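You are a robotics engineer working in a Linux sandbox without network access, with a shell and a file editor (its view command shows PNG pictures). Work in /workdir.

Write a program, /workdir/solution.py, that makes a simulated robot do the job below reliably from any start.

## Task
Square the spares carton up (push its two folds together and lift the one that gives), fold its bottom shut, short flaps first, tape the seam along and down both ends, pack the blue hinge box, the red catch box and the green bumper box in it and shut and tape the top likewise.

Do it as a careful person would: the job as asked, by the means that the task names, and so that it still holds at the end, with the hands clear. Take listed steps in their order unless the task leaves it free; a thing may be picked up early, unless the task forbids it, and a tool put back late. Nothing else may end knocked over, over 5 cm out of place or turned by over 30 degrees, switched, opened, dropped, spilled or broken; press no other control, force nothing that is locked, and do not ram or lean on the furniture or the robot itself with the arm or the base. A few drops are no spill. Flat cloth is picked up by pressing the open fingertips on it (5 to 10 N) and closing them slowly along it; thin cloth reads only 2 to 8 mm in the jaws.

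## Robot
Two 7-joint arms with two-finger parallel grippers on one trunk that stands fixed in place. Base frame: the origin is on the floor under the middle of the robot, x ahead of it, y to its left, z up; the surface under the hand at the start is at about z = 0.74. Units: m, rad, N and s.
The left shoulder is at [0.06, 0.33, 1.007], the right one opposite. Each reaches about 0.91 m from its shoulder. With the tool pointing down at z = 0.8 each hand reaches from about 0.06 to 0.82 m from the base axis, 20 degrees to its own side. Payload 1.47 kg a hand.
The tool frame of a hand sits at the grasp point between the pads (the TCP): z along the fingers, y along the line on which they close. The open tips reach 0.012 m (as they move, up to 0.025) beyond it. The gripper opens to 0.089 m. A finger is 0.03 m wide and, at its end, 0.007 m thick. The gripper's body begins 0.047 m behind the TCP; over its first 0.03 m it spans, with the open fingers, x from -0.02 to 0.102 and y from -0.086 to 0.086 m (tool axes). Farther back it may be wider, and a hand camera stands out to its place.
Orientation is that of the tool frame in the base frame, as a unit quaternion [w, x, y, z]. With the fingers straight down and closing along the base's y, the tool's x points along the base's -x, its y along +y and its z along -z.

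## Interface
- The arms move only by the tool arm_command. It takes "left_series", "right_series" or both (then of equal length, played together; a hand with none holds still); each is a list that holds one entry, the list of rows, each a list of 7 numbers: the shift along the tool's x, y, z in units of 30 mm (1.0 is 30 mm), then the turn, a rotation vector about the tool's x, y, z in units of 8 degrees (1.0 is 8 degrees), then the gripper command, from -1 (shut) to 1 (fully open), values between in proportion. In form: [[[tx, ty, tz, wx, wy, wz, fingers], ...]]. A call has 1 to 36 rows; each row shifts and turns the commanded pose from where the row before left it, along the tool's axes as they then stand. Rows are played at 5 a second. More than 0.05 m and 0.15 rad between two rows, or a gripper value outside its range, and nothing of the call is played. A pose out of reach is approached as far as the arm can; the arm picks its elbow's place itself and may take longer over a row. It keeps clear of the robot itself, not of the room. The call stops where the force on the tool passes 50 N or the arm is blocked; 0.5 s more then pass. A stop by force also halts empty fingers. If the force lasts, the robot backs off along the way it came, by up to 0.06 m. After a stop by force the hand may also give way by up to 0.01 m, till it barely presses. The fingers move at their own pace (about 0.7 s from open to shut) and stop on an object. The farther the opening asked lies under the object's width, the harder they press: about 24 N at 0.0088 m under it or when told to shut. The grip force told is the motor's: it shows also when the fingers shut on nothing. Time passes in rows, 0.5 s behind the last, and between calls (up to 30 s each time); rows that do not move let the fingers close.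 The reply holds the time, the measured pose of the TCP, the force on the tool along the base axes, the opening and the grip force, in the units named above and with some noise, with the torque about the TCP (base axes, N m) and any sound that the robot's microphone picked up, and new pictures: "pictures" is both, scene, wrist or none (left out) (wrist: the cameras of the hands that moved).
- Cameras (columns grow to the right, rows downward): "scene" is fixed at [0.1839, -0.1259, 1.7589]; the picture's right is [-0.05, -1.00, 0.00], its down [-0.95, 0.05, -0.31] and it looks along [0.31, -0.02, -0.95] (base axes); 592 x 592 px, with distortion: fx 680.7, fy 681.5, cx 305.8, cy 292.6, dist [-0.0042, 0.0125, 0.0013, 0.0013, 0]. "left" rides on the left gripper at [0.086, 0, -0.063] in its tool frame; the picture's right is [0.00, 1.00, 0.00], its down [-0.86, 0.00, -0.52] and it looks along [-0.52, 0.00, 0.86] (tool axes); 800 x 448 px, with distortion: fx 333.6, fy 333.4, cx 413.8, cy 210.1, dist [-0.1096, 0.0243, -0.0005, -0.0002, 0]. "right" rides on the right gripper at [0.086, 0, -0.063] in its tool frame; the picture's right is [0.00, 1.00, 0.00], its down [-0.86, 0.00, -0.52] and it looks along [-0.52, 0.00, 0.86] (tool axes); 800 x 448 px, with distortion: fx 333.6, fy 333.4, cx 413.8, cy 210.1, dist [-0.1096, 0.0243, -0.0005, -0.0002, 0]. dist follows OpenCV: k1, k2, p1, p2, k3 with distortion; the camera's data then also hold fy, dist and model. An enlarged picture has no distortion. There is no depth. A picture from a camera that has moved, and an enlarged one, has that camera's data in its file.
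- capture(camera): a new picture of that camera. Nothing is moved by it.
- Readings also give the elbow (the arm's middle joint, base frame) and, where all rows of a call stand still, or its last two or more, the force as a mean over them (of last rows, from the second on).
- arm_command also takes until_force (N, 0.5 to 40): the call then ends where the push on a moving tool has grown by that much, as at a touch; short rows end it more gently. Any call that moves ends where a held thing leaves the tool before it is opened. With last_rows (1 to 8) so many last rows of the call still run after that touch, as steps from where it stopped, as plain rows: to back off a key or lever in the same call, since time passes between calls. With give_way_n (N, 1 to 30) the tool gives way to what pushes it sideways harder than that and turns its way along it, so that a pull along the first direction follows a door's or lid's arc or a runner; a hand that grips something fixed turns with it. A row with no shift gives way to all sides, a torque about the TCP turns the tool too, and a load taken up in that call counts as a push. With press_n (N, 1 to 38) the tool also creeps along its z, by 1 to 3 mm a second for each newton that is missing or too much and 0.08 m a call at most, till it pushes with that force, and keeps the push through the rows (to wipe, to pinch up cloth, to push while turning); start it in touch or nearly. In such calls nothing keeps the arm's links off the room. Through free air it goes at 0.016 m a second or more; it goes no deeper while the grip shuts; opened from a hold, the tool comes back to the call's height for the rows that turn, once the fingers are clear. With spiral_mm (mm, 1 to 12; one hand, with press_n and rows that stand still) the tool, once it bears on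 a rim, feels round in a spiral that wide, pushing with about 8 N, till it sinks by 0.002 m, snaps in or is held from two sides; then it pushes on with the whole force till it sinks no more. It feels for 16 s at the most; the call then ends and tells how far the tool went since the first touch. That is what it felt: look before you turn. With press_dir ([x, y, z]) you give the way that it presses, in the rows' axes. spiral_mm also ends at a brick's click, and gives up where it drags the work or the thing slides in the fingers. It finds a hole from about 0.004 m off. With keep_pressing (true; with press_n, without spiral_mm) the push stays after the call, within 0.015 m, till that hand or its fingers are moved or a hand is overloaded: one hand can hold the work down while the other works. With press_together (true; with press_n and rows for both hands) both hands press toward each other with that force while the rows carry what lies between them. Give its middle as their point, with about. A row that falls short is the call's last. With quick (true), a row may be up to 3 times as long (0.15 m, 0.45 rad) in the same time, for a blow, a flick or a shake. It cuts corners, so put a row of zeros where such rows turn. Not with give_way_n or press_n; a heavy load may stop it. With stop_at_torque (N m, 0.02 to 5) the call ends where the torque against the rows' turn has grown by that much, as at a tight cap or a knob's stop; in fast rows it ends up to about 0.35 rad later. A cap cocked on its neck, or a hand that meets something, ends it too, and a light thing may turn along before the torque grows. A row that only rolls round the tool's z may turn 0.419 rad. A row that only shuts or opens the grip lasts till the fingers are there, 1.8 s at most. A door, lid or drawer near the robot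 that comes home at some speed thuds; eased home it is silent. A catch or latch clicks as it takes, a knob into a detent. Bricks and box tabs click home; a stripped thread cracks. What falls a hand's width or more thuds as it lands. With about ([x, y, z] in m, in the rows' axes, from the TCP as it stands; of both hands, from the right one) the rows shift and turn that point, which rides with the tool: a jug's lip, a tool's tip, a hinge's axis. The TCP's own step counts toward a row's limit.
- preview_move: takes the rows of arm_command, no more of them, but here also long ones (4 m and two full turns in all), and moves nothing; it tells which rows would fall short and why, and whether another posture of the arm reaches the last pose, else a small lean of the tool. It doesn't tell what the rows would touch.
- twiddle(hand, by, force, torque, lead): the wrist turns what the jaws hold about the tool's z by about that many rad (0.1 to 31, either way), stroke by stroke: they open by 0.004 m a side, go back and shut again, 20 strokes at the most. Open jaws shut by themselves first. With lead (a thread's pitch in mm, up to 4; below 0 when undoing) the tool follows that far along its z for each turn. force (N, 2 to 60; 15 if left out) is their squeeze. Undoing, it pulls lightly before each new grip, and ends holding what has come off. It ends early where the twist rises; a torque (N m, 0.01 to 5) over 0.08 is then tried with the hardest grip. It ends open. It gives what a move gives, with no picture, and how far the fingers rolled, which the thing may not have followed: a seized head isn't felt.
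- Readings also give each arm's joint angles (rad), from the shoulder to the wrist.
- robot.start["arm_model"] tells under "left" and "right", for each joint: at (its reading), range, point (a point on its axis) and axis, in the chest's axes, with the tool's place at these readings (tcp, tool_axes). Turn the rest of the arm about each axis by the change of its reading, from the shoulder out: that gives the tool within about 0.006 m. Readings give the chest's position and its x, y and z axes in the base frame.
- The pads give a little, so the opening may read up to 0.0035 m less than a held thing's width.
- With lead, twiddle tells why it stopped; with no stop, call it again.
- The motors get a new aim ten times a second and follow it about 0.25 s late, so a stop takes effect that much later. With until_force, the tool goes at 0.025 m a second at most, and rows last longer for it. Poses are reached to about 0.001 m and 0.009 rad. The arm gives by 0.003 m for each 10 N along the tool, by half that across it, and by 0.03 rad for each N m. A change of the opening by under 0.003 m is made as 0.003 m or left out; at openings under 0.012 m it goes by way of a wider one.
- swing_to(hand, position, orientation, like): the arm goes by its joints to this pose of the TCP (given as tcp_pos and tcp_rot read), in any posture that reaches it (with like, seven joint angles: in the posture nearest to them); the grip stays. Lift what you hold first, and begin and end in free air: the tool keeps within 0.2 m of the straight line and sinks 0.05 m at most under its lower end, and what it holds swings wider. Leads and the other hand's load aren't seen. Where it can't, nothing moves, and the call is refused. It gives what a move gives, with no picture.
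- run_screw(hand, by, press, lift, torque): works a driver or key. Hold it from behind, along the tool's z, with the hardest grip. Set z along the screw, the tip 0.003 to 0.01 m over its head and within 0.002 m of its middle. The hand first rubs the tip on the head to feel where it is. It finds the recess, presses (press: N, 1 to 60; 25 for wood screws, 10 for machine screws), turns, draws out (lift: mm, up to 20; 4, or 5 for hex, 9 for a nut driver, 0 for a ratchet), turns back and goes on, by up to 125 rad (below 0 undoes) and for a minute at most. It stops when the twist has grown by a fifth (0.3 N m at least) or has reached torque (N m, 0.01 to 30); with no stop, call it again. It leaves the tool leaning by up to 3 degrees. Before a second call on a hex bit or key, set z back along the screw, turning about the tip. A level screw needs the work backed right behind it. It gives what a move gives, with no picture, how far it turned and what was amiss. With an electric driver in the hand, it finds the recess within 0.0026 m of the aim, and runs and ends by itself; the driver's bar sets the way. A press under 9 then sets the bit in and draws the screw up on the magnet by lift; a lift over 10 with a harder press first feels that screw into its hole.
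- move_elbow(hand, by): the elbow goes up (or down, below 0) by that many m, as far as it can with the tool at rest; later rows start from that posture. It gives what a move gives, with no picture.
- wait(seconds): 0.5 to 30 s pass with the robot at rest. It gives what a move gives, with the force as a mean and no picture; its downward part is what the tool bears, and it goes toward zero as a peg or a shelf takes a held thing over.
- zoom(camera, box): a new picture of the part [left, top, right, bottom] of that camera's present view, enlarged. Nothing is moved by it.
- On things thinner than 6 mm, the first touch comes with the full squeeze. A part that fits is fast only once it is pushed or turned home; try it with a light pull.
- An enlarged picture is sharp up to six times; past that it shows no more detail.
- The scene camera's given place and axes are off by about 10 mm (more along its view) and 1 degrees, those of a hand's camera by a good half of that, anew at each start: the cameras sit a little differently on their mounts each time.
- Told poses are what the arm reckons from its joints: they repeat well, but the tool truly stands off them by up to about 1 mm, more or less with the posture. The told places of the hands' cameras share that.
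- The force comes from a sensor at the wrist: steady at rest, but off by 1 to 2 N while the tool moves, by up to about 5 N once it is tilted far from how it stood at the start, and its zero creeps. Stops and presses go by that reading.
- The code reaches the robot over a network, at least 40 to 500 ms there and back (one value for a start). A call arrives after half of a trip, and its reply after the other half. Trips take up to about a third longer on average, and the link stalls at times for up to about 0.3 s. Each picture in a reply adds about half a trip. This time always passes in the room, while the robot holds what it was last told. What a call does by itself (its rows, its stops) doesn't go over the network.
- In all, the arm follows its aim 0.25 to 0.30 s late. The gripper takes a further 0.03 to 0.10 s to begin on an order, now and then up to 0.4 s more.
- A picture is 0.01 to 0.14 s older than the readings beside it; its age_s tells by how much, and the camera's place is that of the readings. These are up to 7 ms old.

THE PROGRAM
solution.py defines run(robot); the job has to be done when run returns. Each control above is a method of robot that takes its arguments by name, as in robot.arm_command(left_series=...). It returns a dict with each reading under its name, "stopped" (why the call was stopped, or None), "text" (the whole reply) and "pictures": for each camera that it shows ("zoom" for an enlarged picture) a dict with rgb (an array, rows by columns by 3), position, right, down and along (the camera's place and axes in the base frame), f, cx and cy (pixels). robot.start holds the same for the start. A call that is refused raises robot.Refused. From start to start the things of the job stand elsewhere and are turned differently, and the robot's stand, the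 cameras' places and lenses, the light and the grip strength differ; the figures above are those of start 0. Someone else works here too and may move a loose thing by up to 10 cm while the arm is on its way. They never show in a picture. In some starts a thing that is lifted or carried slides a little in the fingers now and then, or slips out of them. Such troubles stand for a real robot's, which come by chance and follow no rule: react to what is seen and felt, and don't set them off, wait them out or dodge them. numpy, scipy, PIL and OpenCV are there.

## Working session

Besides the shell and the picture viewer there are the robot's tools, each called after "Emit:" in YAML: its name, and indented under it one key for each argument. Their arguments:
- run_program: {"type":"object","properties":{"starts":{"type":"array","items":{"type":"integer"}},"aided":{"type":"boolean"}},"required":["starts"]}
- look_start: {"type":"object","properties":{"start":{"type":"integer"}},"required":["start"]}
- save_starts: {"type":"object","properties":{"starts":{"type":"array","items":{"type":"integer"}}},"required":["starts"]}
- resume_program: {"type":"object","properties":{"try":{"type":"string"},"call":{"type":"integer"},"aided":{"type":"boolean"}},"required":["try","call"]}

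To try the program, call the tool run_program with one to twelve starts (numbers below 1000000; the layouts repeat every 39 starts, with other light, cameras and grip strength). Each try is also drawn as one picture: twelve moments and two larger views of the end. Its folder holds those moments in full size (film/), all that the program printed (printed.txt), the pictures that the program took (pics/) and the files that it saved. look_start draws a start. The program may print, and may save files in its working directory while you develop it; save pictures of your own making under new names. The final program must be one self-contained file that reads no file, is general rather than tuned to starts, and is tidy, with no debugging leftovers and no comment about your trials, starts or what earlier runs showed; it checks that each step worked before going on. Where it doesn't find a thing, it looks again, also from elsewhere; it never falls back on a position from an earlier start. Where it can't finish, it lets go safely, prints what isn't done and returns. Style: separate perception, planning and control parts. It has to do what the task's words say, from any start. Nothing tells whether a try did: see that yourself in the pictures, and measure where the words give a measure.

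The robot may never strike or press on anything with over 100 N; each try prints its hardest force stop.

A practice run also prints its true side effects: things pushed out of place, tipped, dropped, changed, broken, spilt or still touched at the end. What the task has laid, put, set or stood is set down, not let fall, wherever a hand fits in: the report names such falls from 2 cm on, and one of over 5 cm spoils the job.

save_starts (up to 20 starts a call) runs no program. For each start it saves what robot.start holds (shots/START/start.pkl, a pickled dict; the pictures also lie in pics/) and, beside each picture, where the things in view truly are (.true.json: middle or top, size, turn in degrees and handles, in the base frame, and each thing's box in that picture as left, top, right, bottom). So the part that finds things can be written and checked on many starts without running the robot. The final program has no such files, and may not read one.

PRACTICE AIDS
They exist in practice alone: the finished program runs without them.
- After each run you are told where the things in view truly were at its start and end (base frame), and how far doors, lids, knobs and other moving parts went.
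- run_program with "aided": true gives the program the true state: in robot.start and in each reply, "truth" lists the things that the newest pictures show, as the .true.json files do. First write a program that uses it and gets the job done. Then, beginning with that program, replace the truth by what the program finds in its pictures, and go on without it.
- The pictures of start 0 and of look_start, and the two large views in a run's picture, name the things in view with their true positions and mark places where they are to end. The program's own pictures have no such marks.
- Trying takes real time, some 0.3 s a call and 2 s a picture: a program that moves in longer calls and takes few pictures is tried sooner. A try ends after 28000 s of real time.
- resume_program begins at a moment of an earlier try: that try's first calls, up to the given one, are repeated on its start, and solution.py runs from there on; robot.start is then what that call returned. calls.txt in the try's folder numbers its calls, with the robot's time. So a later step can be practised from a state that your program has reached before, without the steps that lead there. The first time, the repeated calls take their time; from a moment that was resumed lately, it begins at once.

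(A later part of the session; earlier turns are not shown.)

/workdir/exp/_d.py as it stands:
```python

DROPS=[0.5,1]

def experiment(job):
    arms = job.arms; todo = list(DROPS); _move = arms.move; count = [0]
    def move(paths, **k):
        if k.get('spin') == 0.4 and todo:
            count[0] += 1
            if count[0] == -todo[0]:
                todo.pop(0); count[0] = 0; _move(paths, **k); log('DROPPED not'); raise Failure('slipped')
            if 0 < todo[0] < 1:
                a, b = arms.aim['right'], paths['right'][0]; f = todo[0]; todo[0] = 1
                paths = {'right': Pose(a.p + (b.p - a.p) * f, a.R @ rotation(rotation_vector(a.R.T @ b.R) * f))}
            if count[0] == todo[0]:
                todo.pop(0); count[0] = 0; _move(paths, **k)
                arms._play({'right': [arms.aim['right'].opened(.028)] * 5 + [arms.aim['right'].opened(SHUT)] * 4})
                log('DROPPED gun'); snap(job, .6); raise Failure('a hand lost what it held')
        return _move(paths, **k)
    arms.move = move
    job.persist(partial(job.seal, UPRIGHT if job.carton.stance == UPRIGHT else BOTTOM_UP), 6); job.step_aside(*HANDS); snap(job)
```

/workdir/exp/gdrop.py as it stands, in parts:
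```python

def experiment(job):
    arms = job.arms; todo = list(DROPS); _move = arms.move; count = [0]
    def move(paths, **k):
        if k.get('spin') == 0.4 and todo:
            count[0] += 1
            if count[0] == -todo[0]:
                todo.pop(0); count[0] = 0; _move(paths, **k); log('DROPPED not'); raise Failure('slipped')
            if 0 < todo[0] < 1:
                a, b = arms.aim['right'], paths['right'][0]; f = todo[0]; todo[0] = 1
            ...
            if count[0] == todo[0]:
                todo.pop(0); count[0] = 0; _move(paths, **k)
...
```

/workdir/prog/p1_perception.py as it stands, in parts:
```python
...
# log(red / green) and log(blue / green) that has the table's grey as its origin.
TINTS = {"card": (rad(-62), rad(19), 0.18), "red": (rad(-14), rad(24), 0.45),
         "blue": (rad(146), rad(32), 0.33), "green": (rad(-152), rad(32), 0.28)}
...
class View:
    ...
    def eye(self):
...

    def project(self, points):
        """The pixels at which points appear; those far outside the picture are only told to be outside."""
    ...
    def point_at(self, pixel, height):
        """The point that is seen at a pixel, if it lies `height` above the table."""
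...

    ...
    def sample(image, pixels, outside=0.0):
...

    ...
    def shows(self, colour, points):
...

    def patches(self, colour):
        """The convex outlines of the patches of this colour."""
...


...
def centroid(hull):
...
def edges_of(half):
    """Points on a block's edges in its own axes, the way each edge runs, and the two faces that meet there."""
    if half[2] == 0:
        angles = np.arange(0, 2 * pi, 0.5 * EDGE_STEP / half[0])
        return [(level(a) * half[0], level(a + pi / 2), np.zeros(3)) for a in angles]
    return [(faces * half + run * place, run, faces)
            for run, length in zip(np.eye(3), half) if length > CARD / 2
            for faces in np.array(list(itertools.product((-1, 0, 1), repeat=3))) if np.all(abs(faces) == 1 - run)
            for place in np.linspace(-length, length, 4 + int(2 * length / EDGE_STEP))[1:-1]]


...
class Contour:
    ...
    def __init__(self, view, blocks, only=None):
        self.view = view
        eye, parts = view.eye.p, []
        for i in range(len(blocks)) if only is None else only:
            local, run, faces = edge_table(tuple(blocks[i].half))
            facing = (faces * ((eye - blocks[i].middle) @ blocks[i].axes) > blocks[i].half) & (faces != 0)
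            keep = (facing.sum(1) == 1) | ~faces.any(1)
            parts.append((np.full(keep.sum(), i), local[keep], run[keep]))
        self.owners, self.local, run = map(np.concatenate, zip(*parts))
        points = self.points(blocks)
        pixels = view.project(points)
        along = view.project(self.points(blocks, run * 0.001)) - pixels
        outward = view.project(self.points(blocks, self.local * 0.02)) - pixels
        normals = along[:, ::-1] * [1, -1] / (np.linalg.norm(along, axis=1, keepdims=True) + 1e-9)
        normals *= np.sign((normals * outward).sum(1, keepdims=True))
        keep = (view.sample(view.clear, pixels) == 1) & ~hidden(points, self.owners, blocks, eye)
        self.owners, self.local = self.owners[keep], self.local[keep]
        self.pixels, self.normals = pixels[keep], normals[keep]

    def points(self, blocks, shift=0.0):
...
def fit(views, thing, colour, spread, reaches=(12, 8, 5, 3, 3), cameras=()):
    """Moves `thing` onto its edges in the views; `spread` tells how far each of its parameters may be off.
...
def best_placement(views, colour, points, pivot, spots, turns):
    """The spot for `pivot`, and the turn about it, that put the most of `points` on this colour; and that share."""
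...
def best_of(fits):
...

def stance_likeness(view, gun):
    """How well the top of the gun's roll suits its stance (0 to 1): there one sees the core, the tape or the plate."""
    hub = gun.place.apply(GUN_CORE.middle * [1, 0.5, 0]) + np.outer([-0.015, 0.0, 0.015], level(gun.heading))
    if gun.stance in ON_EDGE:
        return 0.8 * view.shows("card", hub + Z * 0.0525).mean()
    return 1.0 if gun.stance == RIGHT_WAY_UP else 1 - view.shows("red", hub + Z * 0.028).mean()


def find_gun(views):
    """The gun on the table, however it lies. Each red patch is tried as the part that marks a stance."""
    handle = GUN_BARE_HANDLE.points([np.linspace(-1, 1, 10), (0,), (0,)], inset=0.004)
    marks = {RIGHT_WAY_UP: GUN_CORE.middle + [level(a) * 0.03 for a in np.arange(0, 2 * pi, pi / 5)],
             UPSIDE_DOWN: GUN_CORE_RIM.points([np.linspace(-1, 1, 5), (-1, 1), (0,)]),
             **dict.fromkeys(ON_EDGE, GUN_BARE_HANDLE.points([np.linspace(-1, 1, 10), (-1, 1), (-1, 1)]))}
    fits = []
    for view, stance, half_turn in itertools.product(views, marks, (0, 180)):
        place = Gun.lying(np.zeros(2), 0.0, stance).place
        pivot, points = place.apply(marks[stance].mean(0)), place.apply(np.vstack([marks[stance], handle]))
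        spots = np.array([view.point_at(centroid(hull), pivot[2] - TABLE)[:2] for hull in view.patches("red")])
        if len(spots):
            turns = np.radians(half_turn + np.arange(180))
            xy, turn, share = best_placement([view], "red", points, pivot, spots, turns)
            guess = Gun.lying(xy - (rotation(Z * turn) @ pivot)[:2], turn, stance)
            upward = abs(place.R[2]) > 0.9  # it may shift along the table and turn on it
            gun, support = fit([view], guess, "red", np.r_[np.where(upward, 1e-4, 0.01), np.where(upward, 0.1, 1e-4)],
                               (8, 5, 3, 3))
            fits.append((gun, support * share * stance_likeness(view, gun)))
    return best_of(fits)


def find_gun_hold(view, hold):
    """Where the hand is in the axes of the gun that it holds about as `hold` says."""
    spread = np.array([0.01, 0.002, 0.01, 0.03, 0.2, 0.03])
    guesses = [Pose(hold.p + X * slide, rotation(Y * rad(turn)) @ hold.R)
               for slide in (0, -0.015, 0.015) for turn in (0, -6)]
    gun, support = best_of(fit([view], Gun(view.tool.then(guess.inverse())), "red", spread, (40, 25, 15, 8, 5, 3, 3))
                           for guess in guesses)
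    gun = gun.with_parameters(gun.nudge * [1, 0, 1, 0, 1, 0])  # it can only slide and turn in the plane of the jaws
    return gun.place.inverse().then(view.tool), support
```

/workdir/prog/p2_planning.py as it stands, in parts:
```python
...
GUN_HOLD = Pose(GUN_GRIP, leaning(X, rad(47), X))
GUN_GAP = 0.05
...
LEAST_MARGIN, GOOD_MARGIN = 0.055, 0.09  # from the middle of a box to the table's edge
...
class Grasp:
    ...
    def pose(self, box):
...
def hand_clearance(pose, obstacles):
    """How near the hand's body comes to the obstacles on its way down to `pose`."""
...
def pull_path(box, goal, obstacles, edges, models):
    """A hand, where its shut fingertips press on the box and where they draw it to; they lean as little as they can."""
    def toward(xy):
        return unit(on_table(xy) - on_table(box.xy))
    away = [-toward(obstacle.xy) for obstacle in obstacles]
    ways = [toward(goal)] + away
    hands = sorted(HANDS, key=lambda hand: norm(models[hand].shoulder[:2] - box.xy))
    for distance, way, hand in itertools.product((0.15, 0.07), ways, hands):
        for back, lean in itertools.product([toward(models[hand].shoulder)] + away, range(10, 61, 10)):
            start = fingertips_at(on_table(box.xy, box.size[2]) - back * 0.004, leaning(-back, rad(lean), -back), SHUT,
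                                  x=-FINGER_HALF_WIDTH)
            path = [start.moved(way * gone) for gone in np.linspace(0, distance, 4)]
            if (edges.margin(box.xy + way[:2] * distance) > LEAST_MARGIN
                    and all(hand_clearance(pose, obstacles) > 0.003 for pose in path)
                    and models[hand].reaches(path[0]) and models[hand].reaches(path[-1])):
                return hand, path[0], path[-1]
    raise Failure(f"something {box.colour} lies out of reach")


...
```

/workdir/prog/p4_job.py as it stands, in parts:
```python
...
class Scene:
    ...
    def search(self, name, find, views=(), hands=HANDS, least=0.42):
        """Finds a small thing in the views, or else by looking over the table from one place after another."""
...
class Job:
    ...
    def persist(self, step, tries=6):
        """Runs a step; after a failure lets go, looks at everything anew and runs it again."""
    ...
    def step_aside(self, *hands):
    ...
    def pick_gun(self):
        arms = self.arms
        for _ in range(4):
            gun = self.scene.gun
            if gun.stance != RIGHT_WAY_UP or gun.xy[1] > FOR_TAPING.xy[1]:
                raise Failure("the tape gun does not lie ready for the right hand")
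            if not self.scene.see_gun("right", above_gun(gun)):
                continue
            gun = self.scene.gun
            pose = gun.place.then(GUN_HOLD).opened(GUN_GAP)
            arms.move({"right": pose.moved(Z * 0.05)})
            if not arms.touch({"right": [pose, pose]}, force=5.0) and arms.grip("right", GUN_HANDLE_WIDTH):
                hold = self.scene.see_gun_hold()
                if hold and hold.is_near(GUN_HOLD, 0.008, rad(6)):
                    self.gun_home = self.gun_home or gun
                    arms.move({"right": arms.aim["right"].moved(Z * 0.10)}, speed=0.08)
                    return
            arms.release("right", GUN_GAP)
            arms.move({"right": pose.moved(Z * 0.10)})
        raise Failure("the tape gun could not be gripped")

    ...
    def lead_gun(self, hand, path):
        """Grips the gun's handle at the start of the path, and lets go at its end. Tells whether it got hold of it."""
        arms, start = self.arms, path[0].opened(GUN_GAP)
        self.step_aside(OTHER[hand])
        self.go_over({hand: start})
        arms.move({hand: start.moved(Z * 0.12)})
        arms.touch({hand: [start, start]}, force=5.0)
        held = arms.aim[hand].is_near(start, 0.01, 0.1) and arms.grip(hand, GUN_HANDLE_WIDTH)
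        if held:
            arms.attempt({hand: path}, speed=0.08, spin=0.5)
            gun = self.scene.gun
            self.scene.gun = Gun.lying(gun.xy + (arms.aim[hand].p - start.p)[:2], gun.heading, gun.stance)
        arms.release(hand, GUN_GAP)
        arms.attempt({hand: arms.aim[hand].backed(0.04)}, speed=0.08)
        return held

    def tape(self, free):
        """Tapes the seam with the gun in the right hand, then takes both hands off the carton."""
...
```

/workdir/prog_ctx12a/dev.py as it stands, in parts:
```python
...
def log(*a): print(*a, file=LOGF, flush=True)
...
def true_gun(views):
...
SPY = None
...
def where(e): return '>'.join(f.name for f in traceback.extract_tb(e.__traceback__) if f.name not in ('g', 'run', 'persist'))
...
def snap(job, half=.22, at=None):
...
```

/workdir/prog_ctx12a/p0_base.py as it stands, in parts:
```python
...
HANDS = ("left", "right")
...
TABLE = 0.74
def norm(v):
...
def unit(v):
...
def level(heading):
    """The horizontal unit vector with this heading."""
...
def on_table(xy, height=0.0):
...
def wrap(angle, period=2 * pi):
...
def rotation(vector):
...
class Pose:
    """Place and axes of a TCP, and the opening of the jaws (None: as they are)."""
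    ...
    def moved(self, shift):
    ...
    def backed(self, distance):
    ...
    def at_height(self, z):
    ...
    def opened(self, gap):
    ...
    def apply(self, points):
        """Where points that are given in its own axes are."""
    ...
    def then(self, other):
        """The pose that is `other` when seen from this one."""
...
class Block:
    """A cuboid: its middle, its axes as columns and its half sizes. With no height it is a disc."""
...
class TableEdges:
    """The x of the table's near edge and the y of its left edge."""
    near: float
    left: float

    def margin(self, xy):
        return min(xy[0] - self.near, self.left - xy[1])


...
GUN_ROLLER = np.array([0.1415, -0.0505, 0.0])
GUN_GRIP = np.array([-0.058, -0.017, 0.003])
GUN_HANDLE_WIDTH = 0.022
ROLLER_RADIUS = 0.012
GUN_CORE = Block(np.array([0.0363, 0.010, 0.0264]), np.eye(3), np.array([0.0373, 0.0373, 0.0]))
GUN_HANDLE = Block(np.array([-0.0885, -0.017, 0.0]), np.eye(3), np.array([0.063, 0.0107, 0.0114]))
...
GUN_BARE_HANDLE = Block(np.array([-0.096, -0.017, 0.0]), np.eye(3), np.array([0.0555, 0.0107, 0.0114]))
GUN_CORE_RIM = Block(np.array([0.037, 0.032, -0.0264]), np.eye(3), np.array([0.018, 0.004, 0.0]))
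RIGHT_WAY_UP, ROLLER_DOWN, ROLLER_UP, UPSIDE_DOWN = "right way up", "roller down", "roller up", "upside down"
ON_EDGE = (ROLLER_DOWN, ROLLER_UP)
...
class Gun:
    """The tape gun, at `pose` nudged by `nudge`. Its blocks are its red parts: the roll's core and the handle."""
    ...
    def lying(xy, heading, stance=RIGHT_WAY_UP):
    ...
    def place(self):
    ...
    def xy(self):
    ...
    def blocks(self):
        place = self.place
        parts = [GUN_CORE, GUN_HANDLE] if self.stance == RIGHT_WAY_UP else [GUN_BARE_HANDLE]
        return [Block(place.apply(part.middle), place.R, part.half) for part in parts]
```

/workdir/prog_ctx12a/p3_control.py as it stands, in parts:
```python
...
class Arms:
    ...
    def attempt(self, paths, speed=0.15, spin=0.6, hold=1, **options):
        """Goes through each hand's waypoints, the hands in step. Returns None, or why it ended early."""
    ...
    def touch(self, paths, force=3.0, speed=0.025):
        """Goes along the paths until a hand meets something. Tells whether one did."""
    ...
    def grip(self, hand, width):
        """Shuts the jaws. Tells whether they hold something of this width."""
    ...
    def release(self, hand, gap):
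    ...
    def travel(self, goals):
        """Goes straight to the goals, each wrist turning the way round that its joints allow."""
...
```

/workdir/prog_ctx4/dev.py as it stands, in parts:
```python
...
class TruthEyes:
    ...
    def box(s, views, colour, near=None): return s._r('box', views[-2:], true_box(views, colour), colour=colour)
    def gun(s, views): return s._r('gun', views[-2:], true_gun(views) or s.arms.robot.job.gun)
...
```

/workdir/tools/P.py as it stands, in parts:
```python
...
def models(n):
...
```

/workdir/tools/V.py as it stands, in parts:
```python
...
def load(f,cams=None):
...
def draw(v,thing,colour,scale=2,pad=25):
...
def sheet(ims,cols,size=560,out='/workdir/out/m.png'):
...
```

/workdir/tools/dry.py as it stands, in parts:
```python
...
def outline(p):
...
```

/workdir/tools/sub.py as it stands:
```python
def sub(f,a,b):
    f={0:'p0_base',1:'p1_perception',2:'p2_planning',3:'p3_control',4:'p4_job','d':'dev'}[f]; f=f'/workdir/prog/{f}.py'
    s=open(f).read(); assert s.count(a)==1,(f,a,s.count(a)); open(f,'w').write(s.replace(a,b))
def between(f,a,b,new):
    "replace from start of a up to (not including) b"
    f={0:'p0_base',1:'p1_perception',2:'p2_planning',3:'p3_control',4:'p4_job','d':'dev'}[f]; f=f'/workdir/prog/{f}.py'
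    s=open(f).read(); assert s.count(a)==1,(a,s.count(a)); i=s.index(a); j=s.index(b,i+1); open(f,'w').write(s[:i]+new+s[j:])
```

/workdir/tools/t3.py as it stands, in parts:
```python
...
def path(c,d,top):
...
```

View /workdir/out/m.png

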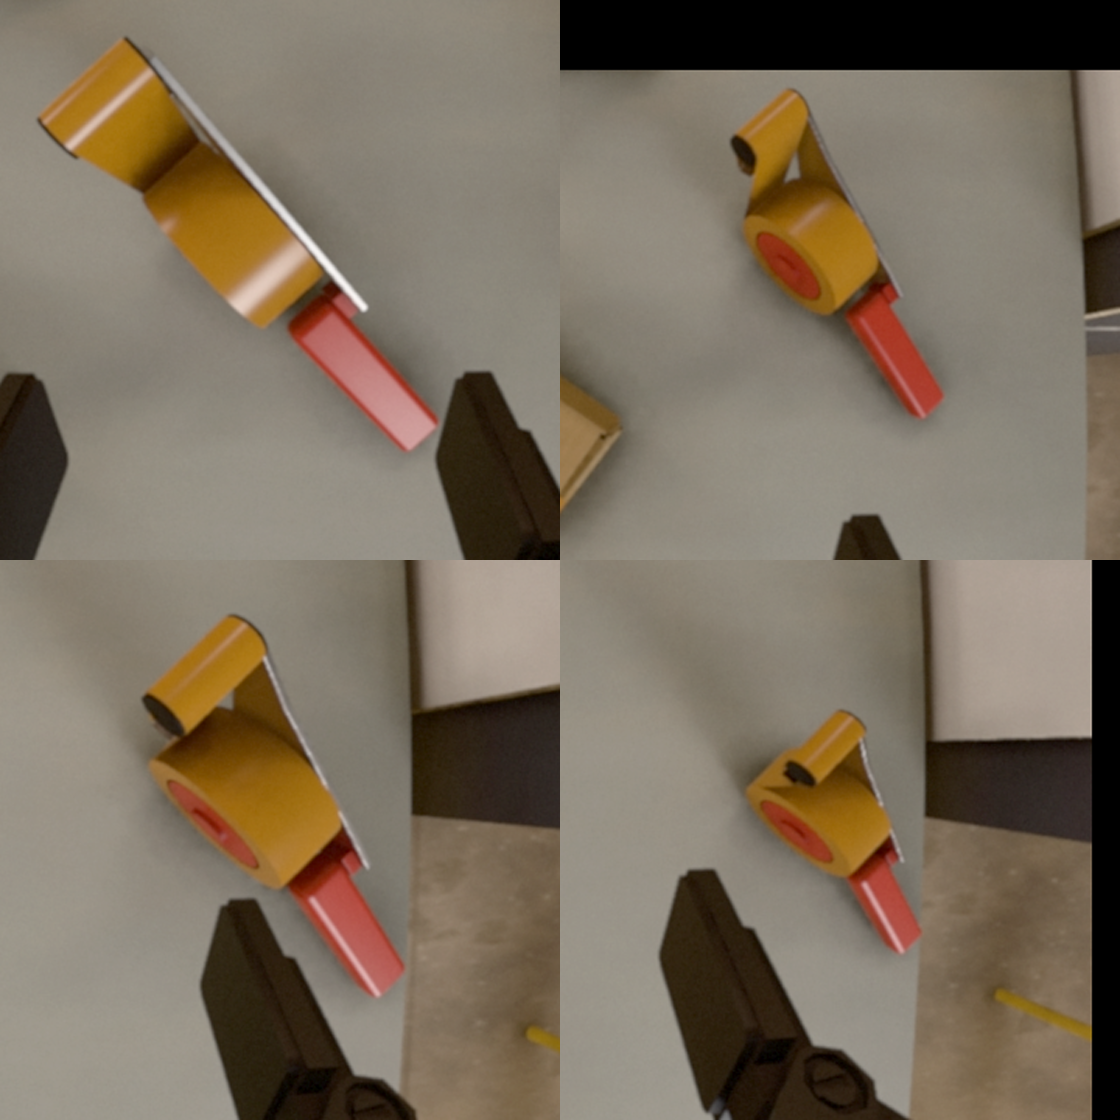

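```bash
cd /workdir; awk '/-- lead_gun right @260/{f=1} /-- lead_gun_home @306/{f=0} f' runs/094_start207/log.txt | head -22 | cut -c1-220; cat tools/gdrop.sh; cat tools/gl.sh; ls exp | tail -30 | tr '\n' ' '
```

```text
-- lead_gun right @260
[261] 592s x14 |l F(-0.1,0.2,-0.4)
[262] 594s x10 |r F(-0.6,0.3,0.2)
[263] 596s x7 |r F(-0.4,0.1,0.4)
[264] 602s x25 |r F(-0.5,0.1,0.5) e(1,-1,-0)
[265] 604s x3 |r F(-0.3,0.1,0.3) g33.5/27
[266] 605s x3 |r F(-0.5,0.2,0.3)
[267] 607s x4 |r F(-0.6,0.3,0.3) e(1,-1,-0)
-- pull right pose (0.6013,-0.4422,0.8634) z(0.170,-0.035,-0.985) pose (0.5775,-0.5903,0.8634) z(0.170,-0.035,-0.985) @267
[268] 609s x6 |r F(-0.9,0.5,0.0)
[269] 612s x10 |r F(-0.4,0.2,0.3)
[270] 613s x4 |r F(-0.2,0.3,0.4) e(2,-0,-0)
[271] 616s x11 |r F(-1.8,-1.9,8.7) e(-0,1,4)
[272] 617s x2 |r F(-3.3,-2.8,13.2) e(-1,2,7)
[273] 618s x2 |r F(-3.7,-3.0,14.4) e(-1,2,8)
[274] 622s x14 |r F(-4.2,-0.3,13.4) e(-2,3,8)
[275] 624s x6 |r F(-0.4,0.1,0.3)
[276] 625s x2 |r F(-0.5,0.5,-0.2) e(0,-0,-2)
[277] 627s x6 |r F(-0.6,0.3,0.3)
[278] 628s x3 |r F(-0.7,0.4,0.2)
  >> find_gun[1] gun (0.5579,-0.6278,0.7891) h46.6 roller up s=0.26 ERR (16.9,13.2) h3.6  0.8s
[280] 630s x2 |r F(-0.7,0.3,0.1)
# gdrop.sh TRY:CALL "[go indices]"
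cd /workdir; (echo; echo "DROPS=$2"; cat exp/gdrop.py) > exp/_d.py; python3 tools/mk.py -r 3 -s $1 -x exp/_d.py
d=$(ls -d runs/${1:-}* | tail -1); grep -E "DROPPED|RETRY|FAILED|REFUSED|^-- (lead_gun|pull|carry|fold_|return_gun|lay_tape)|>> find_(gun\[|tape)|leant|blocked|reach" $d/log.txt | sed -E 's/^(-- (lay_tape|carry|pull)).*@/\1 @/; s/ [0-9.]+s$//; s/,0.7690//' | cut -c1-130 | awk "{k=\$0; sub(/@.*/,\"\",k); if (k ~ /lead_gun_home/) next; print}" | head -${2:-70}
_d.py bend.py c1.py cart.py drop.py e1.py e10.py e11.py e2.py e3.py e4.py e40.py e41.py e5.py e6.py e7.py e8.py e9.py gdrop.py gun.py j1.py r1.py r2.py x1.py x2.py x3.py x4.py 
```

```bash
cd /workdir; cat exp/gdrop.py; cat > /tmp/g2.py <<'E'
exec(open('/workdir/tools/V.py').read())
import collections
S=collections.OrderedDict()
for f in sorted(glob.glob('/workdir/runs/0[6-9]*/looks/*_find_gun_[0-9]*.pkl')):
    d=pickle.load(open(f,'rb'))
    if len(d['views'])>2: continue
    for n in d['views']:
        g=os.path.dirname(f)+f'/v{n:04d}.pkl'
        try: r=pickle.load(open(g,'rb'))
        except Exception: continue
        t=[t for t in r.get('truth') or [] if 'gun' in t['name']]
        if t and r['hand']=='right' and t[0]['tilt']>5: S.setdefault((f.split('/')[3],tuple(t[0]['centre']),t[0]['yaw'],t[0]['tilt'],tuple(t[0]['handles'][0])),[]).append(f)
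for k,v in S.items(): print(k,len(v))
pickle.dump(S,open('/workdir/out/fallen.pkl','wb'))
E
python3 /tmp/g2.py
```

```text
def experiment(job):
    arms = job.arms; todo = list(DROPS); _move = arms.move; count = [0]
    def move(paths, **k):
        if k.get('spin') == 0.4 and todo:
            count[0] += 1
            if count[0] == -todo[0]:
                todo.pop(0); count[0] = 0; _move(paths, **k); log('DROPPED not'); raise Failure('slipped')
            if 0 < todo[0] < 1:
                a, b = arms.aim['right'], paths['right'][0]; f = todo[0]; todo[0] = 1
                paths = {'right': Pose(a.p + (b.p - a.p) * f, a.R @ rotation(rotation_vector(a.R.T @ b.R) * f))}
            if count[0] == todo[0]:
                todo.pop(0); count[0] = 0; _move(paths, **k)
                arms._play({'right': [arms.aim['right'].opened(.028)] * 5 + [arms.aim['right'].opened(SHUT)] * 4})
                log('DROPPED gun'); snap(job, .6); raise Failure('a hand lost what it held')
        return _move(paths, **k)
    arms.move = move
    job.persist(partial(job.seal, UPRIGHT if job.carton.stance == UPRIGHT else BOTTOM_UP), 6); job.step_aside(*HANDS); snap(job)
('062_start29', (0.496, -0.307, 0.767), 44.0, 176, (0.417, -0.359, 0.761)) 2
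('063_start29', (0.637, -0.476, 0.786), -4.0, 90, (0.546, -0.471, 0.758)) 3
('064_start29', (0.615, -0.341, 0.767), -101.0, 176, (0.65, -0.253, 0.761)) 3
('064_start29', (0.574, -0.479, 0.767), -180.0, 176, (0.667, -0.496, 0.761)) 3
('064_start29', (0.75, -0.272, 0.767), -103.0, 176, (0.788, -0.185, 0.761)) 3
('064_start29', (0.579, -0.485, 0.767), -179.0, 176, (0.672, -0.501, 0.761)) 3
('087_start120', (0.765, 0.097, 0.789), -154.0, 90, (0.849, 0.137, 0.772)) 18
('092_start202', (0.473, -0.336, 0.767), 32.0, 176, (0.385, -0.372, 0.761)) 3
('092_start202', (0.575, -0.479, 0.767), 180.0, 176, (0.668, -0.497, 0.761)) 3
('093_start200', (0.696, -0.291, 0.767), -5.0, 176, (0.605, -0.265, 0.761)) 3
('093_start200', (0.571, -0.482, 0.767), -180.0, 176, (0.664, -0.499, 0.761)) 3
('094_start207', (0.562, -0.492, 0.789), 42.0, 90, (0.493, -0.555, 0.772)) 11
('094_start207', (0.541, -0.641, 0.789), 43.0, 90, (0.473, -0.705, 0.772)) 10
('094_start207', (0.546, -0.653, 0.789), 48.0, 90, (0.483, -0.723, 0.772)) 28
('094_start207', (0.546, -0.654, 0.789), 48.0, 90, (0.484, -0.724, 0.772)) 30
('094_start207', (0.549, -0.684, 0.785), 68.0, 90, (0.514, -0.769, 0.757)) 2
('094_start207', (0.544, -0.711, 0.781), 80.0, 90, (0.529, -0.797, 0.743)) 1
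```

```bash
cd /workdir; cat > /tmp/g3.py <<'E'
exec(open('/workdir/tools/V.py').read())
S=pickle.load(open('/workdir/out/fallen.pkl','rb'))
def views_of(k):
    out={}
    for f in S[k]:
        vs,_=load(f)
        for v in vs:
            t=[t for t in v.raw.get('truth') or [] if 'gun' in t['name']]
            if t and v.hand=='right' and tuple(t[0]['centre'])==k[1]: out[tuple(np.round(v.tool.p,2))]=v
    return list(out.values())
if __name__=='__main__':
  ims=[]
  for k in S:
    if k[3]!=90 or k[1][2]<.786 or k[1][1]<-.65: continue
    for v in views_of(k)[:3]:
        g=true_gun([v]); 
        class T:
            def blocks(s): return [Block(g.place.apply(np.array([-.094,-.017,0])),g.place.R,np.array([.057,.0107,.016])), Block(g.place.apply(GUN_CORE.middle),g.place.R,GUN_CORE.half)]
        ims.append(draw(v,T(),'red',3,25))
  sheet(ims,4,380)
E
python3 /tmp/g3.py
```

```text
(no output)
```

View /workdir/out/m.png

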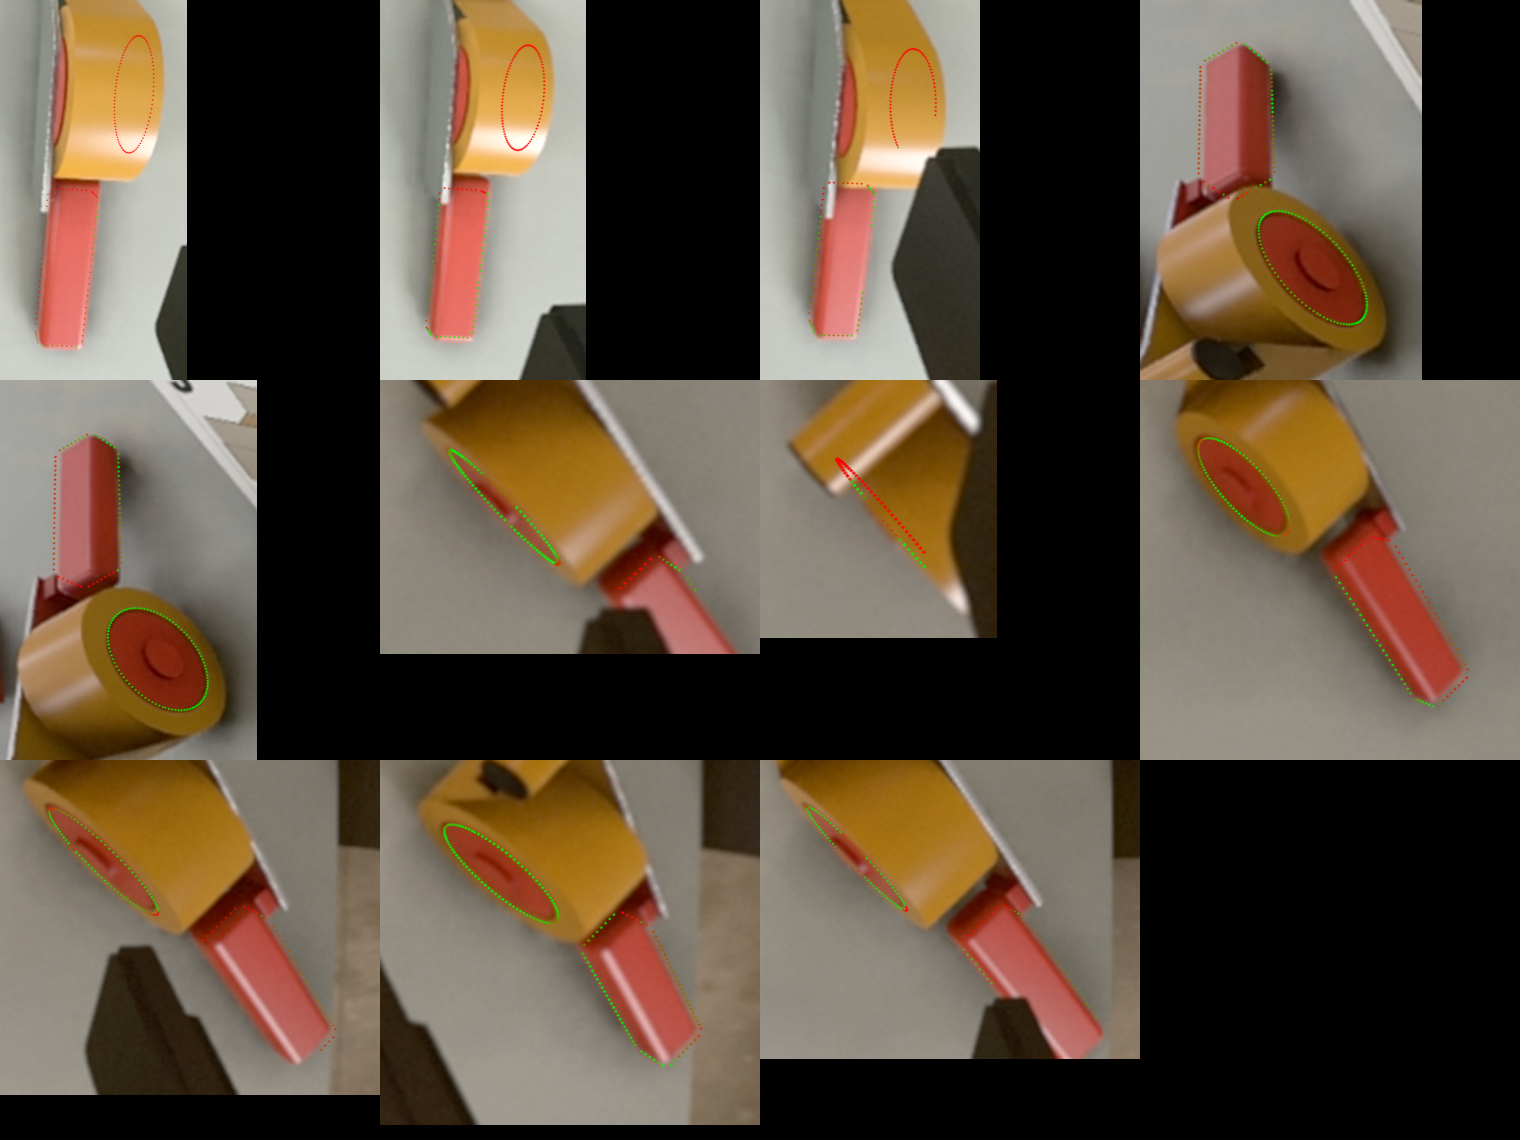

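```bash
cd /workdir; cat > /tmp/g4.py <<'E'
__name__='x'
exec(open('/tmp/g3.py').read())
D=[]
for k in S:
    if k[3]!=90 or k[1][2]<.786: continue
    for v in views_of(k)[:5]: D.append((v,true_gun([v])))
print(len(D))
def score(x0,x1,hy,hz):
    s=[]
    for v,g in D:
        b=Block(np.array([(x0+x1)/2,-.017,0]),np.eye(3),np.array([(x1-x0)/2,hy,hz]))
        class T(Gun):
            def blocks(s): p=s.place; return [Block(p.apply(b.middle),p.R,b.half)]
        upward=abs(g.place.R[2])>.9
        gg,sup=fit([v],T(g.pose,g.stance),'red',np.r_[np.where(upward,1e-4,.01),np.where(upward,.1,1e-4)],(8,5,3,3))
        s.append((sup,norm(gg.xy-g.xy)*1000))
    return np.round(np.mean(s,0),2)
for p in [(-.1515,-.0405,.0107,.0114),(-.1515,-.0405,.009,.0145),(-.1515,-.033,.009,.0145),(-.1515,-.028,.009,.0145),(-.149,-.033,.009,.0145),(-.1515,-.033,.008,.0155),(-.1515,-.033,.0075,.0145),(-.1515,-.033,.0107,.0145),(-.1515,-.033,.009,.0135)]: print(p,score(*p),flush=True)
# tints of the roll's top
for v,g in D[::2]:
    hub=g.place.apply(GUN_CORE.middle*[1,1,0]); rol=g.place.apply(GUN_ROLLER)
    t=v.sample(v.image,v.project(np.array([hub+Z*.0525,hub+Z*.04,rol+Z*.012])))[:,:2]
    print(g.stance,*[f'{math.degrees(math.atan2(b,a)):.0f}/{math.hypot(a,b):.2f}' for a,b in t])
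E
python3 /tmp/g4.py
```

```text
21
(-0.1515, -0.0405, 0.0107, 0.0114) [0.52 3.76]
(-0.1515, -0.0405, 0.009, 0.0145) [0.66 2.51]
(-0.1515, -0.033, 0.009, 0.0145) [0.68 2.4 ]
(-0.1515, -0.028, 0.009, 0.0145) [0.73 3.6 ]
(-0.149, -0.033, 0.009, 0.0145) [0.68 1.91]
(-0.1515, -0.033, 0.008, 0.0155) [0.73 2.05]
(-0.1515, -0.033, 0.0075, 0.0145) [0.61 1.86]
(-0.1515, -0.033, 0.0107, 0.0145) [0.68 3.94]
(-0.1515, -0.033, 0.009, 0.0135) [0.59 2.56]
roller down -69/1.15 -68/1.13 -71/1.33
roller down -67/1.05 -67/1.08 -71/1.36
roller up -54/0.63 -55/0.66 -47/0.47
roller up -66/0.57 -65/0.57 -43/0.32
roller up -76/1.72 -76/1.71 -76/1.68
roller up -76/1.73 -76/1.79 -76/1.71
roller up -76/1.73 -76/1.72 -76/1.64
roller up -76/1.80 -75/1.70 -76/1.78
roller up -75/1.70 -76/1.72 0/0.00
roller up -76/1.80 -75/1.77 -75/1.60
roller up -76/1.80 -76/1.79 -76/1.73
```

```bash
cd /workdir; python3 - <<'E'
exec(open('/workdir/tools/sub.py').read())
sub(0,"GUN_HANDLE_WIDTH = 0.022\n","GUN_HANDLE_WIDTH, GUN_HANDLE_DEPTH = 0.022, 0.033\n")
sub(0,'''RIGHT_WAY_UP, ROLLER_DOWN, ROLLER_UP, UPSIDE_DOWN =''','''# With the gun on its edge, the handle's rounded corners give it this outline.
GUN_EDGEWISE_HANDLE = Block(np.array([-0.091, -0.017, 0.0]), np.eye(3), np.array([0.06, 0.008, 0.0155]))
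RIGHT_WAY_UP, ROLLER_DOWN, ROLLER_UP, UPSIDE_DOWN =''')
sub(0,'''        parts = [GUN_CORE, GUN_HANDLE] if self.stance == RIGHT_WAY_UP else [GUN_BARE_HANDLE]
        return [Block(place.apply(part.middle), place.R, part.half) for part in parts]''','''        parts = {RIGHT_WAY_UP: [GUN_CORE, GUN_HANDLE], UPSIDE_DOWN: [GUN_BARE_HANDLE]}
        return [Block(place.apply(part.middle), place.R, part.half)
                for part in parts.get(self.stance, [GUN_EDGEWISE_HANDLE])]''')
sub(1,'''TINTS = {"card": (rad(-62), rad(19), 0.18), "red"''','''TINTS = {"card": (rad(-62), rad(19), 0.18), "tape": (rad(-65), rad(20), 0.5), "red"''')
sub(1,'''0.8 * view.shows("card", hub + Z * 0.0525).mean()''','''0.9 * view.shows("tape", hub + Z * 0.0525).mean()''')
sub(1,'''GUN_BARE_HANDLE.points([np.linspace(-1, 1, 10), (-1, 1), (-1, 1)]))}''','''GUN_EDGEWISE_HANDLE.points([np.linspace(-1, 1, 10), (-1, 1), (-1, 1)], 0.003))}''')
sub(2,'''    def toward(xy):
        return unit(on_table(xy) - on_table(box.xy))
    away = [-toward(obstacle.xy) for obstacle in obstacles]
    ways = [toward(goal)] + away
    hands = sorted(HANDS, key=lambda hand: norm(models[hand].shoulder[:2] - box.xy))
    for distance, way, hand in itertools.product((0.15, 0.07), ways, hands):
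''','''    def toward(xy):
        return unit(on_table(xy) - on_table(box.xy))
    away = [-toward(obstacle.xy) for obstacle in obstacles]
    shifts = [shift for most in (0.15, 0.07)
              for shift in [toward(goal) * min(most, norm(goal - box.xy))] + [way * most for way in away]
              if edges.margin(box.xy + shift[:2]) > min(LEAST_MARGIN, edges.margin(box.xy))]
    hands = sorted(HANDS, key=lambda hand: norm(models[hand].shoulder[:2] - box.xy))
    for shift, hand in itertools.product(shifts, hands):
''')
sub(2,'''            path = [start.moved(way * gone) for gone in np.linspace(0, distance, 4)]
            if (edges.margin(box.xy + way[:2] * distance) > LEAST_MARGIN
                    and all(hand_clearance(pose, obstacles) > 0.003 for pose in path)
''','''            path = [start.moved(shift * share) for share in np.linspace(0, 1, 4)]
            if (all(hand_clearance(pose, obstacles) > 0.003 for pose in path)
''')
sub(0,'''    """The x of the table's near edge and the y of its left edge."""
    near: float
    left: float

    def margin(self, xy):
        return min(xy[0] - self.near, self.left - xy[1])
''','''    """The x of the table's near edge and the y of its left edge; nothing is moved beyond `right` either."""
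    near: float
    left: float
    right: float = -0.6

    def margin(self, xy):
        return min(xy[0] - self.near, self.left - xy[1], xy[1] - self.right)
''')
sub(4,'''        arms, start = self.arms, path[0].opened(GUN_GAP)
''','''        arms, gun = self.arms, self.scene.gun
        widths = [GUN_HANDLE_WIDTH, GUN_HANDLE_DEPTH][::-1 if gun.stance in ON_EDGE else 1]
        start = path[0].opened(widths[0] + GUN_GAP - GUN_HANDLE_WIDTH)
''')
sub(4,'''0.01, 0.1) and arms.grip(hand, GUN_HANDLE_WIDTH)
''','''0.01, 0.1) and any(arms.grip(hand, width) for width in widths)
''')
sub(4,'''            gun = self.scene.gun
            self.scene.gun = Gun.lying(gun.xy + (arms''','''            self.scene.gun = Gun.lying(gun.xy + (arms''')
sub(4,'''        arms.release(hand, GUN_GAP)
        arms.attempt({hand: arms.aim[hand].backed''','''        arms.release(hand, start.gap)
        arms.attempt({hand: arms.aim[hand].backed''')
E
cat > tools/evg.py <<'E'
# find_gun on all saved views of fallen guns
exec(open('/workdir/tools/V.py').read())
S=pickle.load(open('/workdir/out/fallen.pkl','rb'))
for k in S:
    if sys.argv[1:] and not re.search(sys.argv[1],k[0]): continue
    out={}
    for f in S[k]:
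        for v in load(f)[0]:
            t=[t for t in v.raw.get('truth') or [] if 'gun' in t['name']]
            if t and v.hand=='right' and tuple(t[0]['centre'])==k[1]: out[tuple(np.round(v.tool.p,2))]=v
    o=[]
    for v in list(out.values())[:4]:
        g,s=find_gun([v]); t=true_gun([v])
        o.append('none' if not g else f"{s:.2f}/{norm(g.xy-t.xy)*1000:.0f}/{math.degrees(wrap(g.heading-t.heading)):.0f}"+(g.stance[-4:] if g.stance!=t.stance else ''))
    print(k[0],k[1][:2],t.stance,*o,flush=True)
E
python3 tools/evg.py; python3 tools/lint.py 1
```

```text
062_start29 (0.496, -0.307) upside down 0.65/5/0 0.13/571/-133y up
063_start29 (0.637, -0.476) roller down 0.74/3/1 0.69/14/5r up 0.58/12/5r up
064_start29 (0.615, -0.341) upside down 0.54/8/1 0.81/3/0 0.64/4/0
064_start29 (0.574, -0.479) upside down 0.40/2/2 0.84/2/1 0.70/4/-0
064_start29 (0.75, -0.272) upside down 0.58/9/1 0.70/7/0 0.63/6/1
064_start29 (0.579, -0.485) upside down 0.30/19/-1down 0.83/2/1 0.69/4/-1
087_start120 (0.765, 0.097) roller up 0.24/99/-78y up 0.23/80/-128y up
092_start202 (0.473, -0.336) upside down 0.59/3/1 0.57/8/1 0.59/6/0
092_start202 (0.575, -0.479) upside down 0.30/59/180 0.86/1/1 0.77/5/0
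093_start200 (0.696, -0.291) upside down 0.90/2/-0 0.80/7/1
093_start200 (0.571, -0.482) upside down 0.20/63/175 0.87/3/1 0.67/3/-0
094_start207 (0.562, -0.492) roller up 0.24/798/-147y up 0.16/797/-151y up 0.74/15/-6down 0.30/11/-3down
094_start207 (0.541, -0.641) roller up 0.14/86/-66y up 0.75/3/0 0.27/24/-4down 0.40/14/0
094_start207 (0.546, -0.653) roller up 0.53/11/-5down 0.73/4/-0 0.48/17/0
094_start207 (0.546, -0.654) roller up 0.27/30/-6 0.75/2/0 0.40/14/0 0.54/11/-4down
094_start207 (0.549, -0.684) roller down 0.33/24/-6r up 0.34/23/-1r up
094_start207 (0.544, -0.711) roller down 0.13/35/-13r up
default never overridden solve rounds
default never overridden persist tries
2255 lines; >120: 0 max 120
```

```bash
cd /workdir; python3 - <<'E'
exec(open('/workdir/tools/sub.py').read())
sub(0,"parts.get(self.stance, [GUN_EDGEWISE_HANDLE])","parts.get(self.stance, [GUN_CORE, GUN_EDGEWISE_HANDLE])")
sub(1,'''    """Points on a block's edges in its own axes, the way each edge runs, and the two faces that meet there."""''','''    """Points on a block's edges in its own axes, the way each edge runs, and the faces that end there."""''')
sub(1,"level(a + pi / 2), np.zeros(3)) for a in angles]","level(a + pi / 2), Z) for a in angles]")
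sub(1,"keep = (facing.sum(1) == 1) | ~faces.any(1)","keep = facing.sum(1) == 1")
between(1,'def stance_likeness(','def find_gun_hold(','''def stance_likeness(view, gun):
    """How well what is seen from above suits the gun's stance (0 to 1): its core, its plate, or its tape."""
    hub = gun.place.apply(GUN_CORE.middle * [1, 0.5, 0]) + np.outer([-0.015, 0.0, 0.015], level(gun.heading))
    if gun.stance in ON_EDGE:
        roller = gun.place.apply(GUN_ROLLER + np.outer([-0.015, 0.0, 0.015], Z)) + Z * 0.006
        return view.shows("tape", hub + Z * 0.0525).mean() * (0.6 + 0.4 * view.shows("tape", roller).mean())
    return 1.0 if gun.stance == RIGHT_WAY_UP else 1 - view.shows("red", hub + Z * 0.028).mean()


def find_gun(views):
    """The gun on the table, however it lies. Each red patch is tried as each part that may mark a stance."""
    handle = GUN_BARE_HANDLE.points([np.linspace(-1, 1, 10), (0,), (0,)], inset=0.004)
    core = GUN_CORE.middle + [level(a) * 0.03 for a in np.arange(0, 2 * pi, pi / 5)]
    edgewise = GUN_EDGEWISE_HANDLE.points([np.linspace(-1, 1, 10), (-1, 1), (-1, 1)], inset=0.003)
    marks = [(RIGHT_WAY_UP, core), (UPSIDE_DOWN, GUN_CORE_RIM.points([np.linspace(-1, 1, 5), (-1, 1), (0,)])),
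             *itertools.product(ON_EDGE, (core, edgewise))]
    fits = []
    for view, (stance, mark), half_turn in itertools.product(views, marks, (0, 180)):
        place = Gun.lying(np.zeros(2), 0.0, stance).place
        pivot, points = place.apply(mark.mean(0)), place.apply(np.vstack([mark, handle]))
        spots = np.array([view.point_at(centroid(hull), pivot[2] - TABLE)[:2] for hull in view.patches("red")])
        if len(spots):
            turns = np.radians(half_turn + np.arange(180))
            xy, turn, share = best_placement([view], "red", points, pivot, spots, turns)
            guess = Gun.lying(xy - (rotation(Z * turn) @ pivot)[:2], turn, stance)
            upward = abs(place.R[2]) > 0.9  # it may shift along the table and turn on it
            gun, support = fit([view], guess, "red", np.r_[np.where(upward, 1e-4, 0.01), np.where(upward, 0.1, 1e-4)],
                               (8, 5, 3, 3))
            fits.append((gun, support * share * stance_likeness(view, gun)))
    return best_of(fits)


''')
E
python3 tools/evg.py
```

```text
062_start29 (0.496, -0.307) upside down 0.65/5/0 0.13/571/-133y up
063_start29 (0.637, -0.476) roller down 0.83/3/1 0.73/2/-0 0.48/4/0
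064_start29 (0.615, -0.341) upside down 0.54/8/1 0.81/3/0 0.64/4/0
064_start29 (0.574, -0.479) upside down 0.40/2/2 0.84/2/1 0.70/4/-0
064_start29 (0.75, -0.272) upside down 0.58/9/1 0.70/7/0 0.63/6/1
064_start29 (0.579, -0.485) upside down 0.26/19/-1down 0.83/2/1 0.69/4/-1
087_start120 (0.765, 0.097) roller up 0.91/1/-1 0.30/1/-1
092_start202 (0.473, -0.336) upside down 0.59/3/1 0.57/8/1 0.59/6/0
092_start202 (0.575, -0.479) upside down 0.30/59/180 0.86/1/1 0.77/5/0
093_start200 (0.696, -0.291) upside down 0.90/2/-0 0.80/7/1
093_start200 (0.571, -0.482) upside down 0.20/63/175 0.87/3/1 0.67/3/-0
094_start207 (0.562, -0.492) roller up 0.61/3/0 0.16/797/-151y up 0.89/3/0 0.33/11/-3down
094_start207 (0.541, -0.641) roller up 0.85/3/-0 0.84/1/0 0.70/3/-0 0.63/4/-0
094_start207 (0.546, -0.653) roller up 0.84/3/-0 0.86/2/-1 0.46/2/-1
094_start207 (0.546, -0.654) roller up 0.76/4/-0 0.83/3/-0 0.50/3/-0 0.84/4/-0
094_start207 (0.549, -0.684) roller down 0.46/2/1r up 0.23/22/0r up
094_start207 (0.544, -0.711) roller down 0.08/53/-102y up
```

```bash
cd /workdir; grep -E "^-- (return_gun|tape)" runs/094_start206/log.txt; cat > exp/edge.py <<'E'

def experiment(job):
    arms = job.arms
    for xy, heading, roll, pitch in CASES:
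        if 'right' not in arms.loads: job.pick_gun()
        job.step_aside('left')
        R = rotation(Z * rad(heading)) @ rotation(Y * rad(pitch)) @ rotation(X * rad(roll))
        g = Pose(on_table(xy, 0.0), R); pose = g.then(GUN_HOLD); pose = pose.at_height(TABLE + .078)
        arms.move({'right': arms.aim['right'].at_height(max(.95, arms.aim['right'].p[2]))})
        arms.travel({'right': pose.moved(Z * .12)}); arms.touch({'right': pose}, force=3.0)
        arms.release('right', .045); arms.attempt({'right': [arms.aim['right'].moved(Z * .01).backed(.07), arms.aim['right'].backed(.08).moved(Z * .12)]})
        log('DROPPED gun', xy, heading, roll); snap(job, .25, on_table(xy)); log('   ', [t for t in SPY.truth if 'gun' in t['name']])
        job.persist(job.return_gun, 2)
E
(echo; echo "CASES=[((.62,-.52),40,-88,-5),((.62,-.50),-35,88,0),((.70,-.42),15,-88,-5),((.60,-.58),-55,88,0)]"; cat exp/edge.py) > exp/_d.py
```

```text
-- tape @159
-- return_gun @195
-- tape @375
-- return_gun @408
```

```bash
cd /workdir; python3 tools/mk.py -r 3 -s 094_start206:195 -x exp/_d.py
```

```text
built 2448
```

Emit:
resume_program:
  try: "094_start206"
  call: 195
  aided: true

```text
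start 206: the program ran to its end; ended at 929 s after 232 calls; force stops 0; side effects: none; picture: runs/095_start206/film.png
truly, at the start (base frame, m): spares carton middle [0.593, -0.067, 0.742], turned -88.0 degrees; blue hinge box middle [0.654, 0.103, 0.758], turned -27.0 degrees; spares carton inside top [0.549, -0.069, 0.813], turned -88.0 degrees; red catch box middle [0.796, 0.136, 0.759], turned 10.0 degrees; green bumper box middle [0.719, 0.22, 0.754], turned -153.0 degrees; spares carton back bottom flap middle [0.512, -0.21, 0.751], turned to 0.0 degrees (shut 90.0, open 0.0); spares carton front bottom flap middle [0.507, -0.07, 0.742], turned to 0.0 degrees (shut 90.0, open 0.0); spares carton left bottom flap middle [0.51, -0.04, 0.748], turned to 0.0 degrees (shut 90.0, open 0.0); spares carton left wall middle [0.592, -0.037, 0.748], turned to 2.0 degrees (shut 90.0, open 0.0); spares carton back wall middle [0.598, -0.207, 0.751], turned to 178.0 degrees (shut 90.0, open 0.0); spares carton left top flap middle [0.675, -0.034, 0.748], turned to 0.0 degrees (shut 90.0, open 0.0)
truly, at the end (base frame, m): spares carton middle [0.433, -0.044, 0.861], turned -100.0 degrees; blue hinge box middle [0.652, 0.32, 0.758], turned 11.0 degrees; spares carton inside top [0.503, -0.057, 0.906], turned -100.0 degrees; red catch box middle [0.531, 0.32, 0.759], turned 55.0 degrees; green bumper box middle [0.719, 0.22, 0.754], turned -153.0 degrees; spares carton right bottom flap middle [0.492, -0.126, 0.906], turned to 92.8 degrees (shut 90.0, open 0.0); spares carton right wall middle [0.484, -0.161, 0.861], turned to 87.3 degrees (shut 90.0, open 0.0); spares carton front bottom flap middle [0.468, -0.051, 0.912], turned to 90.3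 degrees (shut 90.0, open 0.0); spares carton back bottom flap middle [0.537, -0.07, 0.912], turned to 90.1 degrees (shut 90.0, open 0.0); spares carton right top flap middle [0.484, -0.161, 0.779], turned to -0.0 degrees (shut 90.0, open 0.0); spares carton back wall middle [0.573, -0.077, 0.861], turned to 92.7 degrees (shut 90.0, open 0.0); spares carton left bottom flap middle [0.513, 0.005, 0.908], turned to 90.0 degrees (shut 90.0, open 0.0); red tape gun middle [0.612, -0.564, 0.827], turned -165.0 degrees; spares carton front top flap middle [0.433, -0.045, 0.775], turned to 1.3 degrees (shut 90.0, open 0.0)
truly, parts that move: spares carton back bottom flap turns from 90 (shut) to 0 (open) degrees: 0 at the start, 0 to 90.4 on the way, 90.1 at the end; spares carton front bottom flap turns from 90 (shut) to 0 (open) degrees: 0 at the start, 0 to 90.4 on the way, 90.3 at the end; spares carton left bottom flap turns from 90 (shut) to 0 (open) degrees: 0 at the start, 0 to 142.5 on the way, 90 at the end; spares carton left wall turns from 90 (shut) to 0 (open) degrees: 2 at the start, 2 to 135 on the way, 87.3 at the end; spares carton back wall turns from 90 (shut) to 0 (open) degrees: 178 at the start, 45 to 178 on the way, 92.7 at the end; spares carton left top flap turns from 90 (shut) to 0 (open) degrees: 0 at the start, 0 to 0 on the way, 0 at the end; spares carton back top flap turns from 90 (shut) to 0 (open) degrees: 0 at the start, 0 to 4.2 on the way, 1.3 at the end; spares carton front top flap turns from 90 (shut) to 0 (open) degrees: 0 at the start, -1.8 to 1.8 on the way, 1.3 at the end
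retry @371 the tape gun was nowhere to be seen | return_gun>see_gun>search
retry @402 the tape gun was nowhere to be seen | return_gun>search
FAILED Failure('the tape gun was nowhere to be seen') experiment>return_gun>search
```

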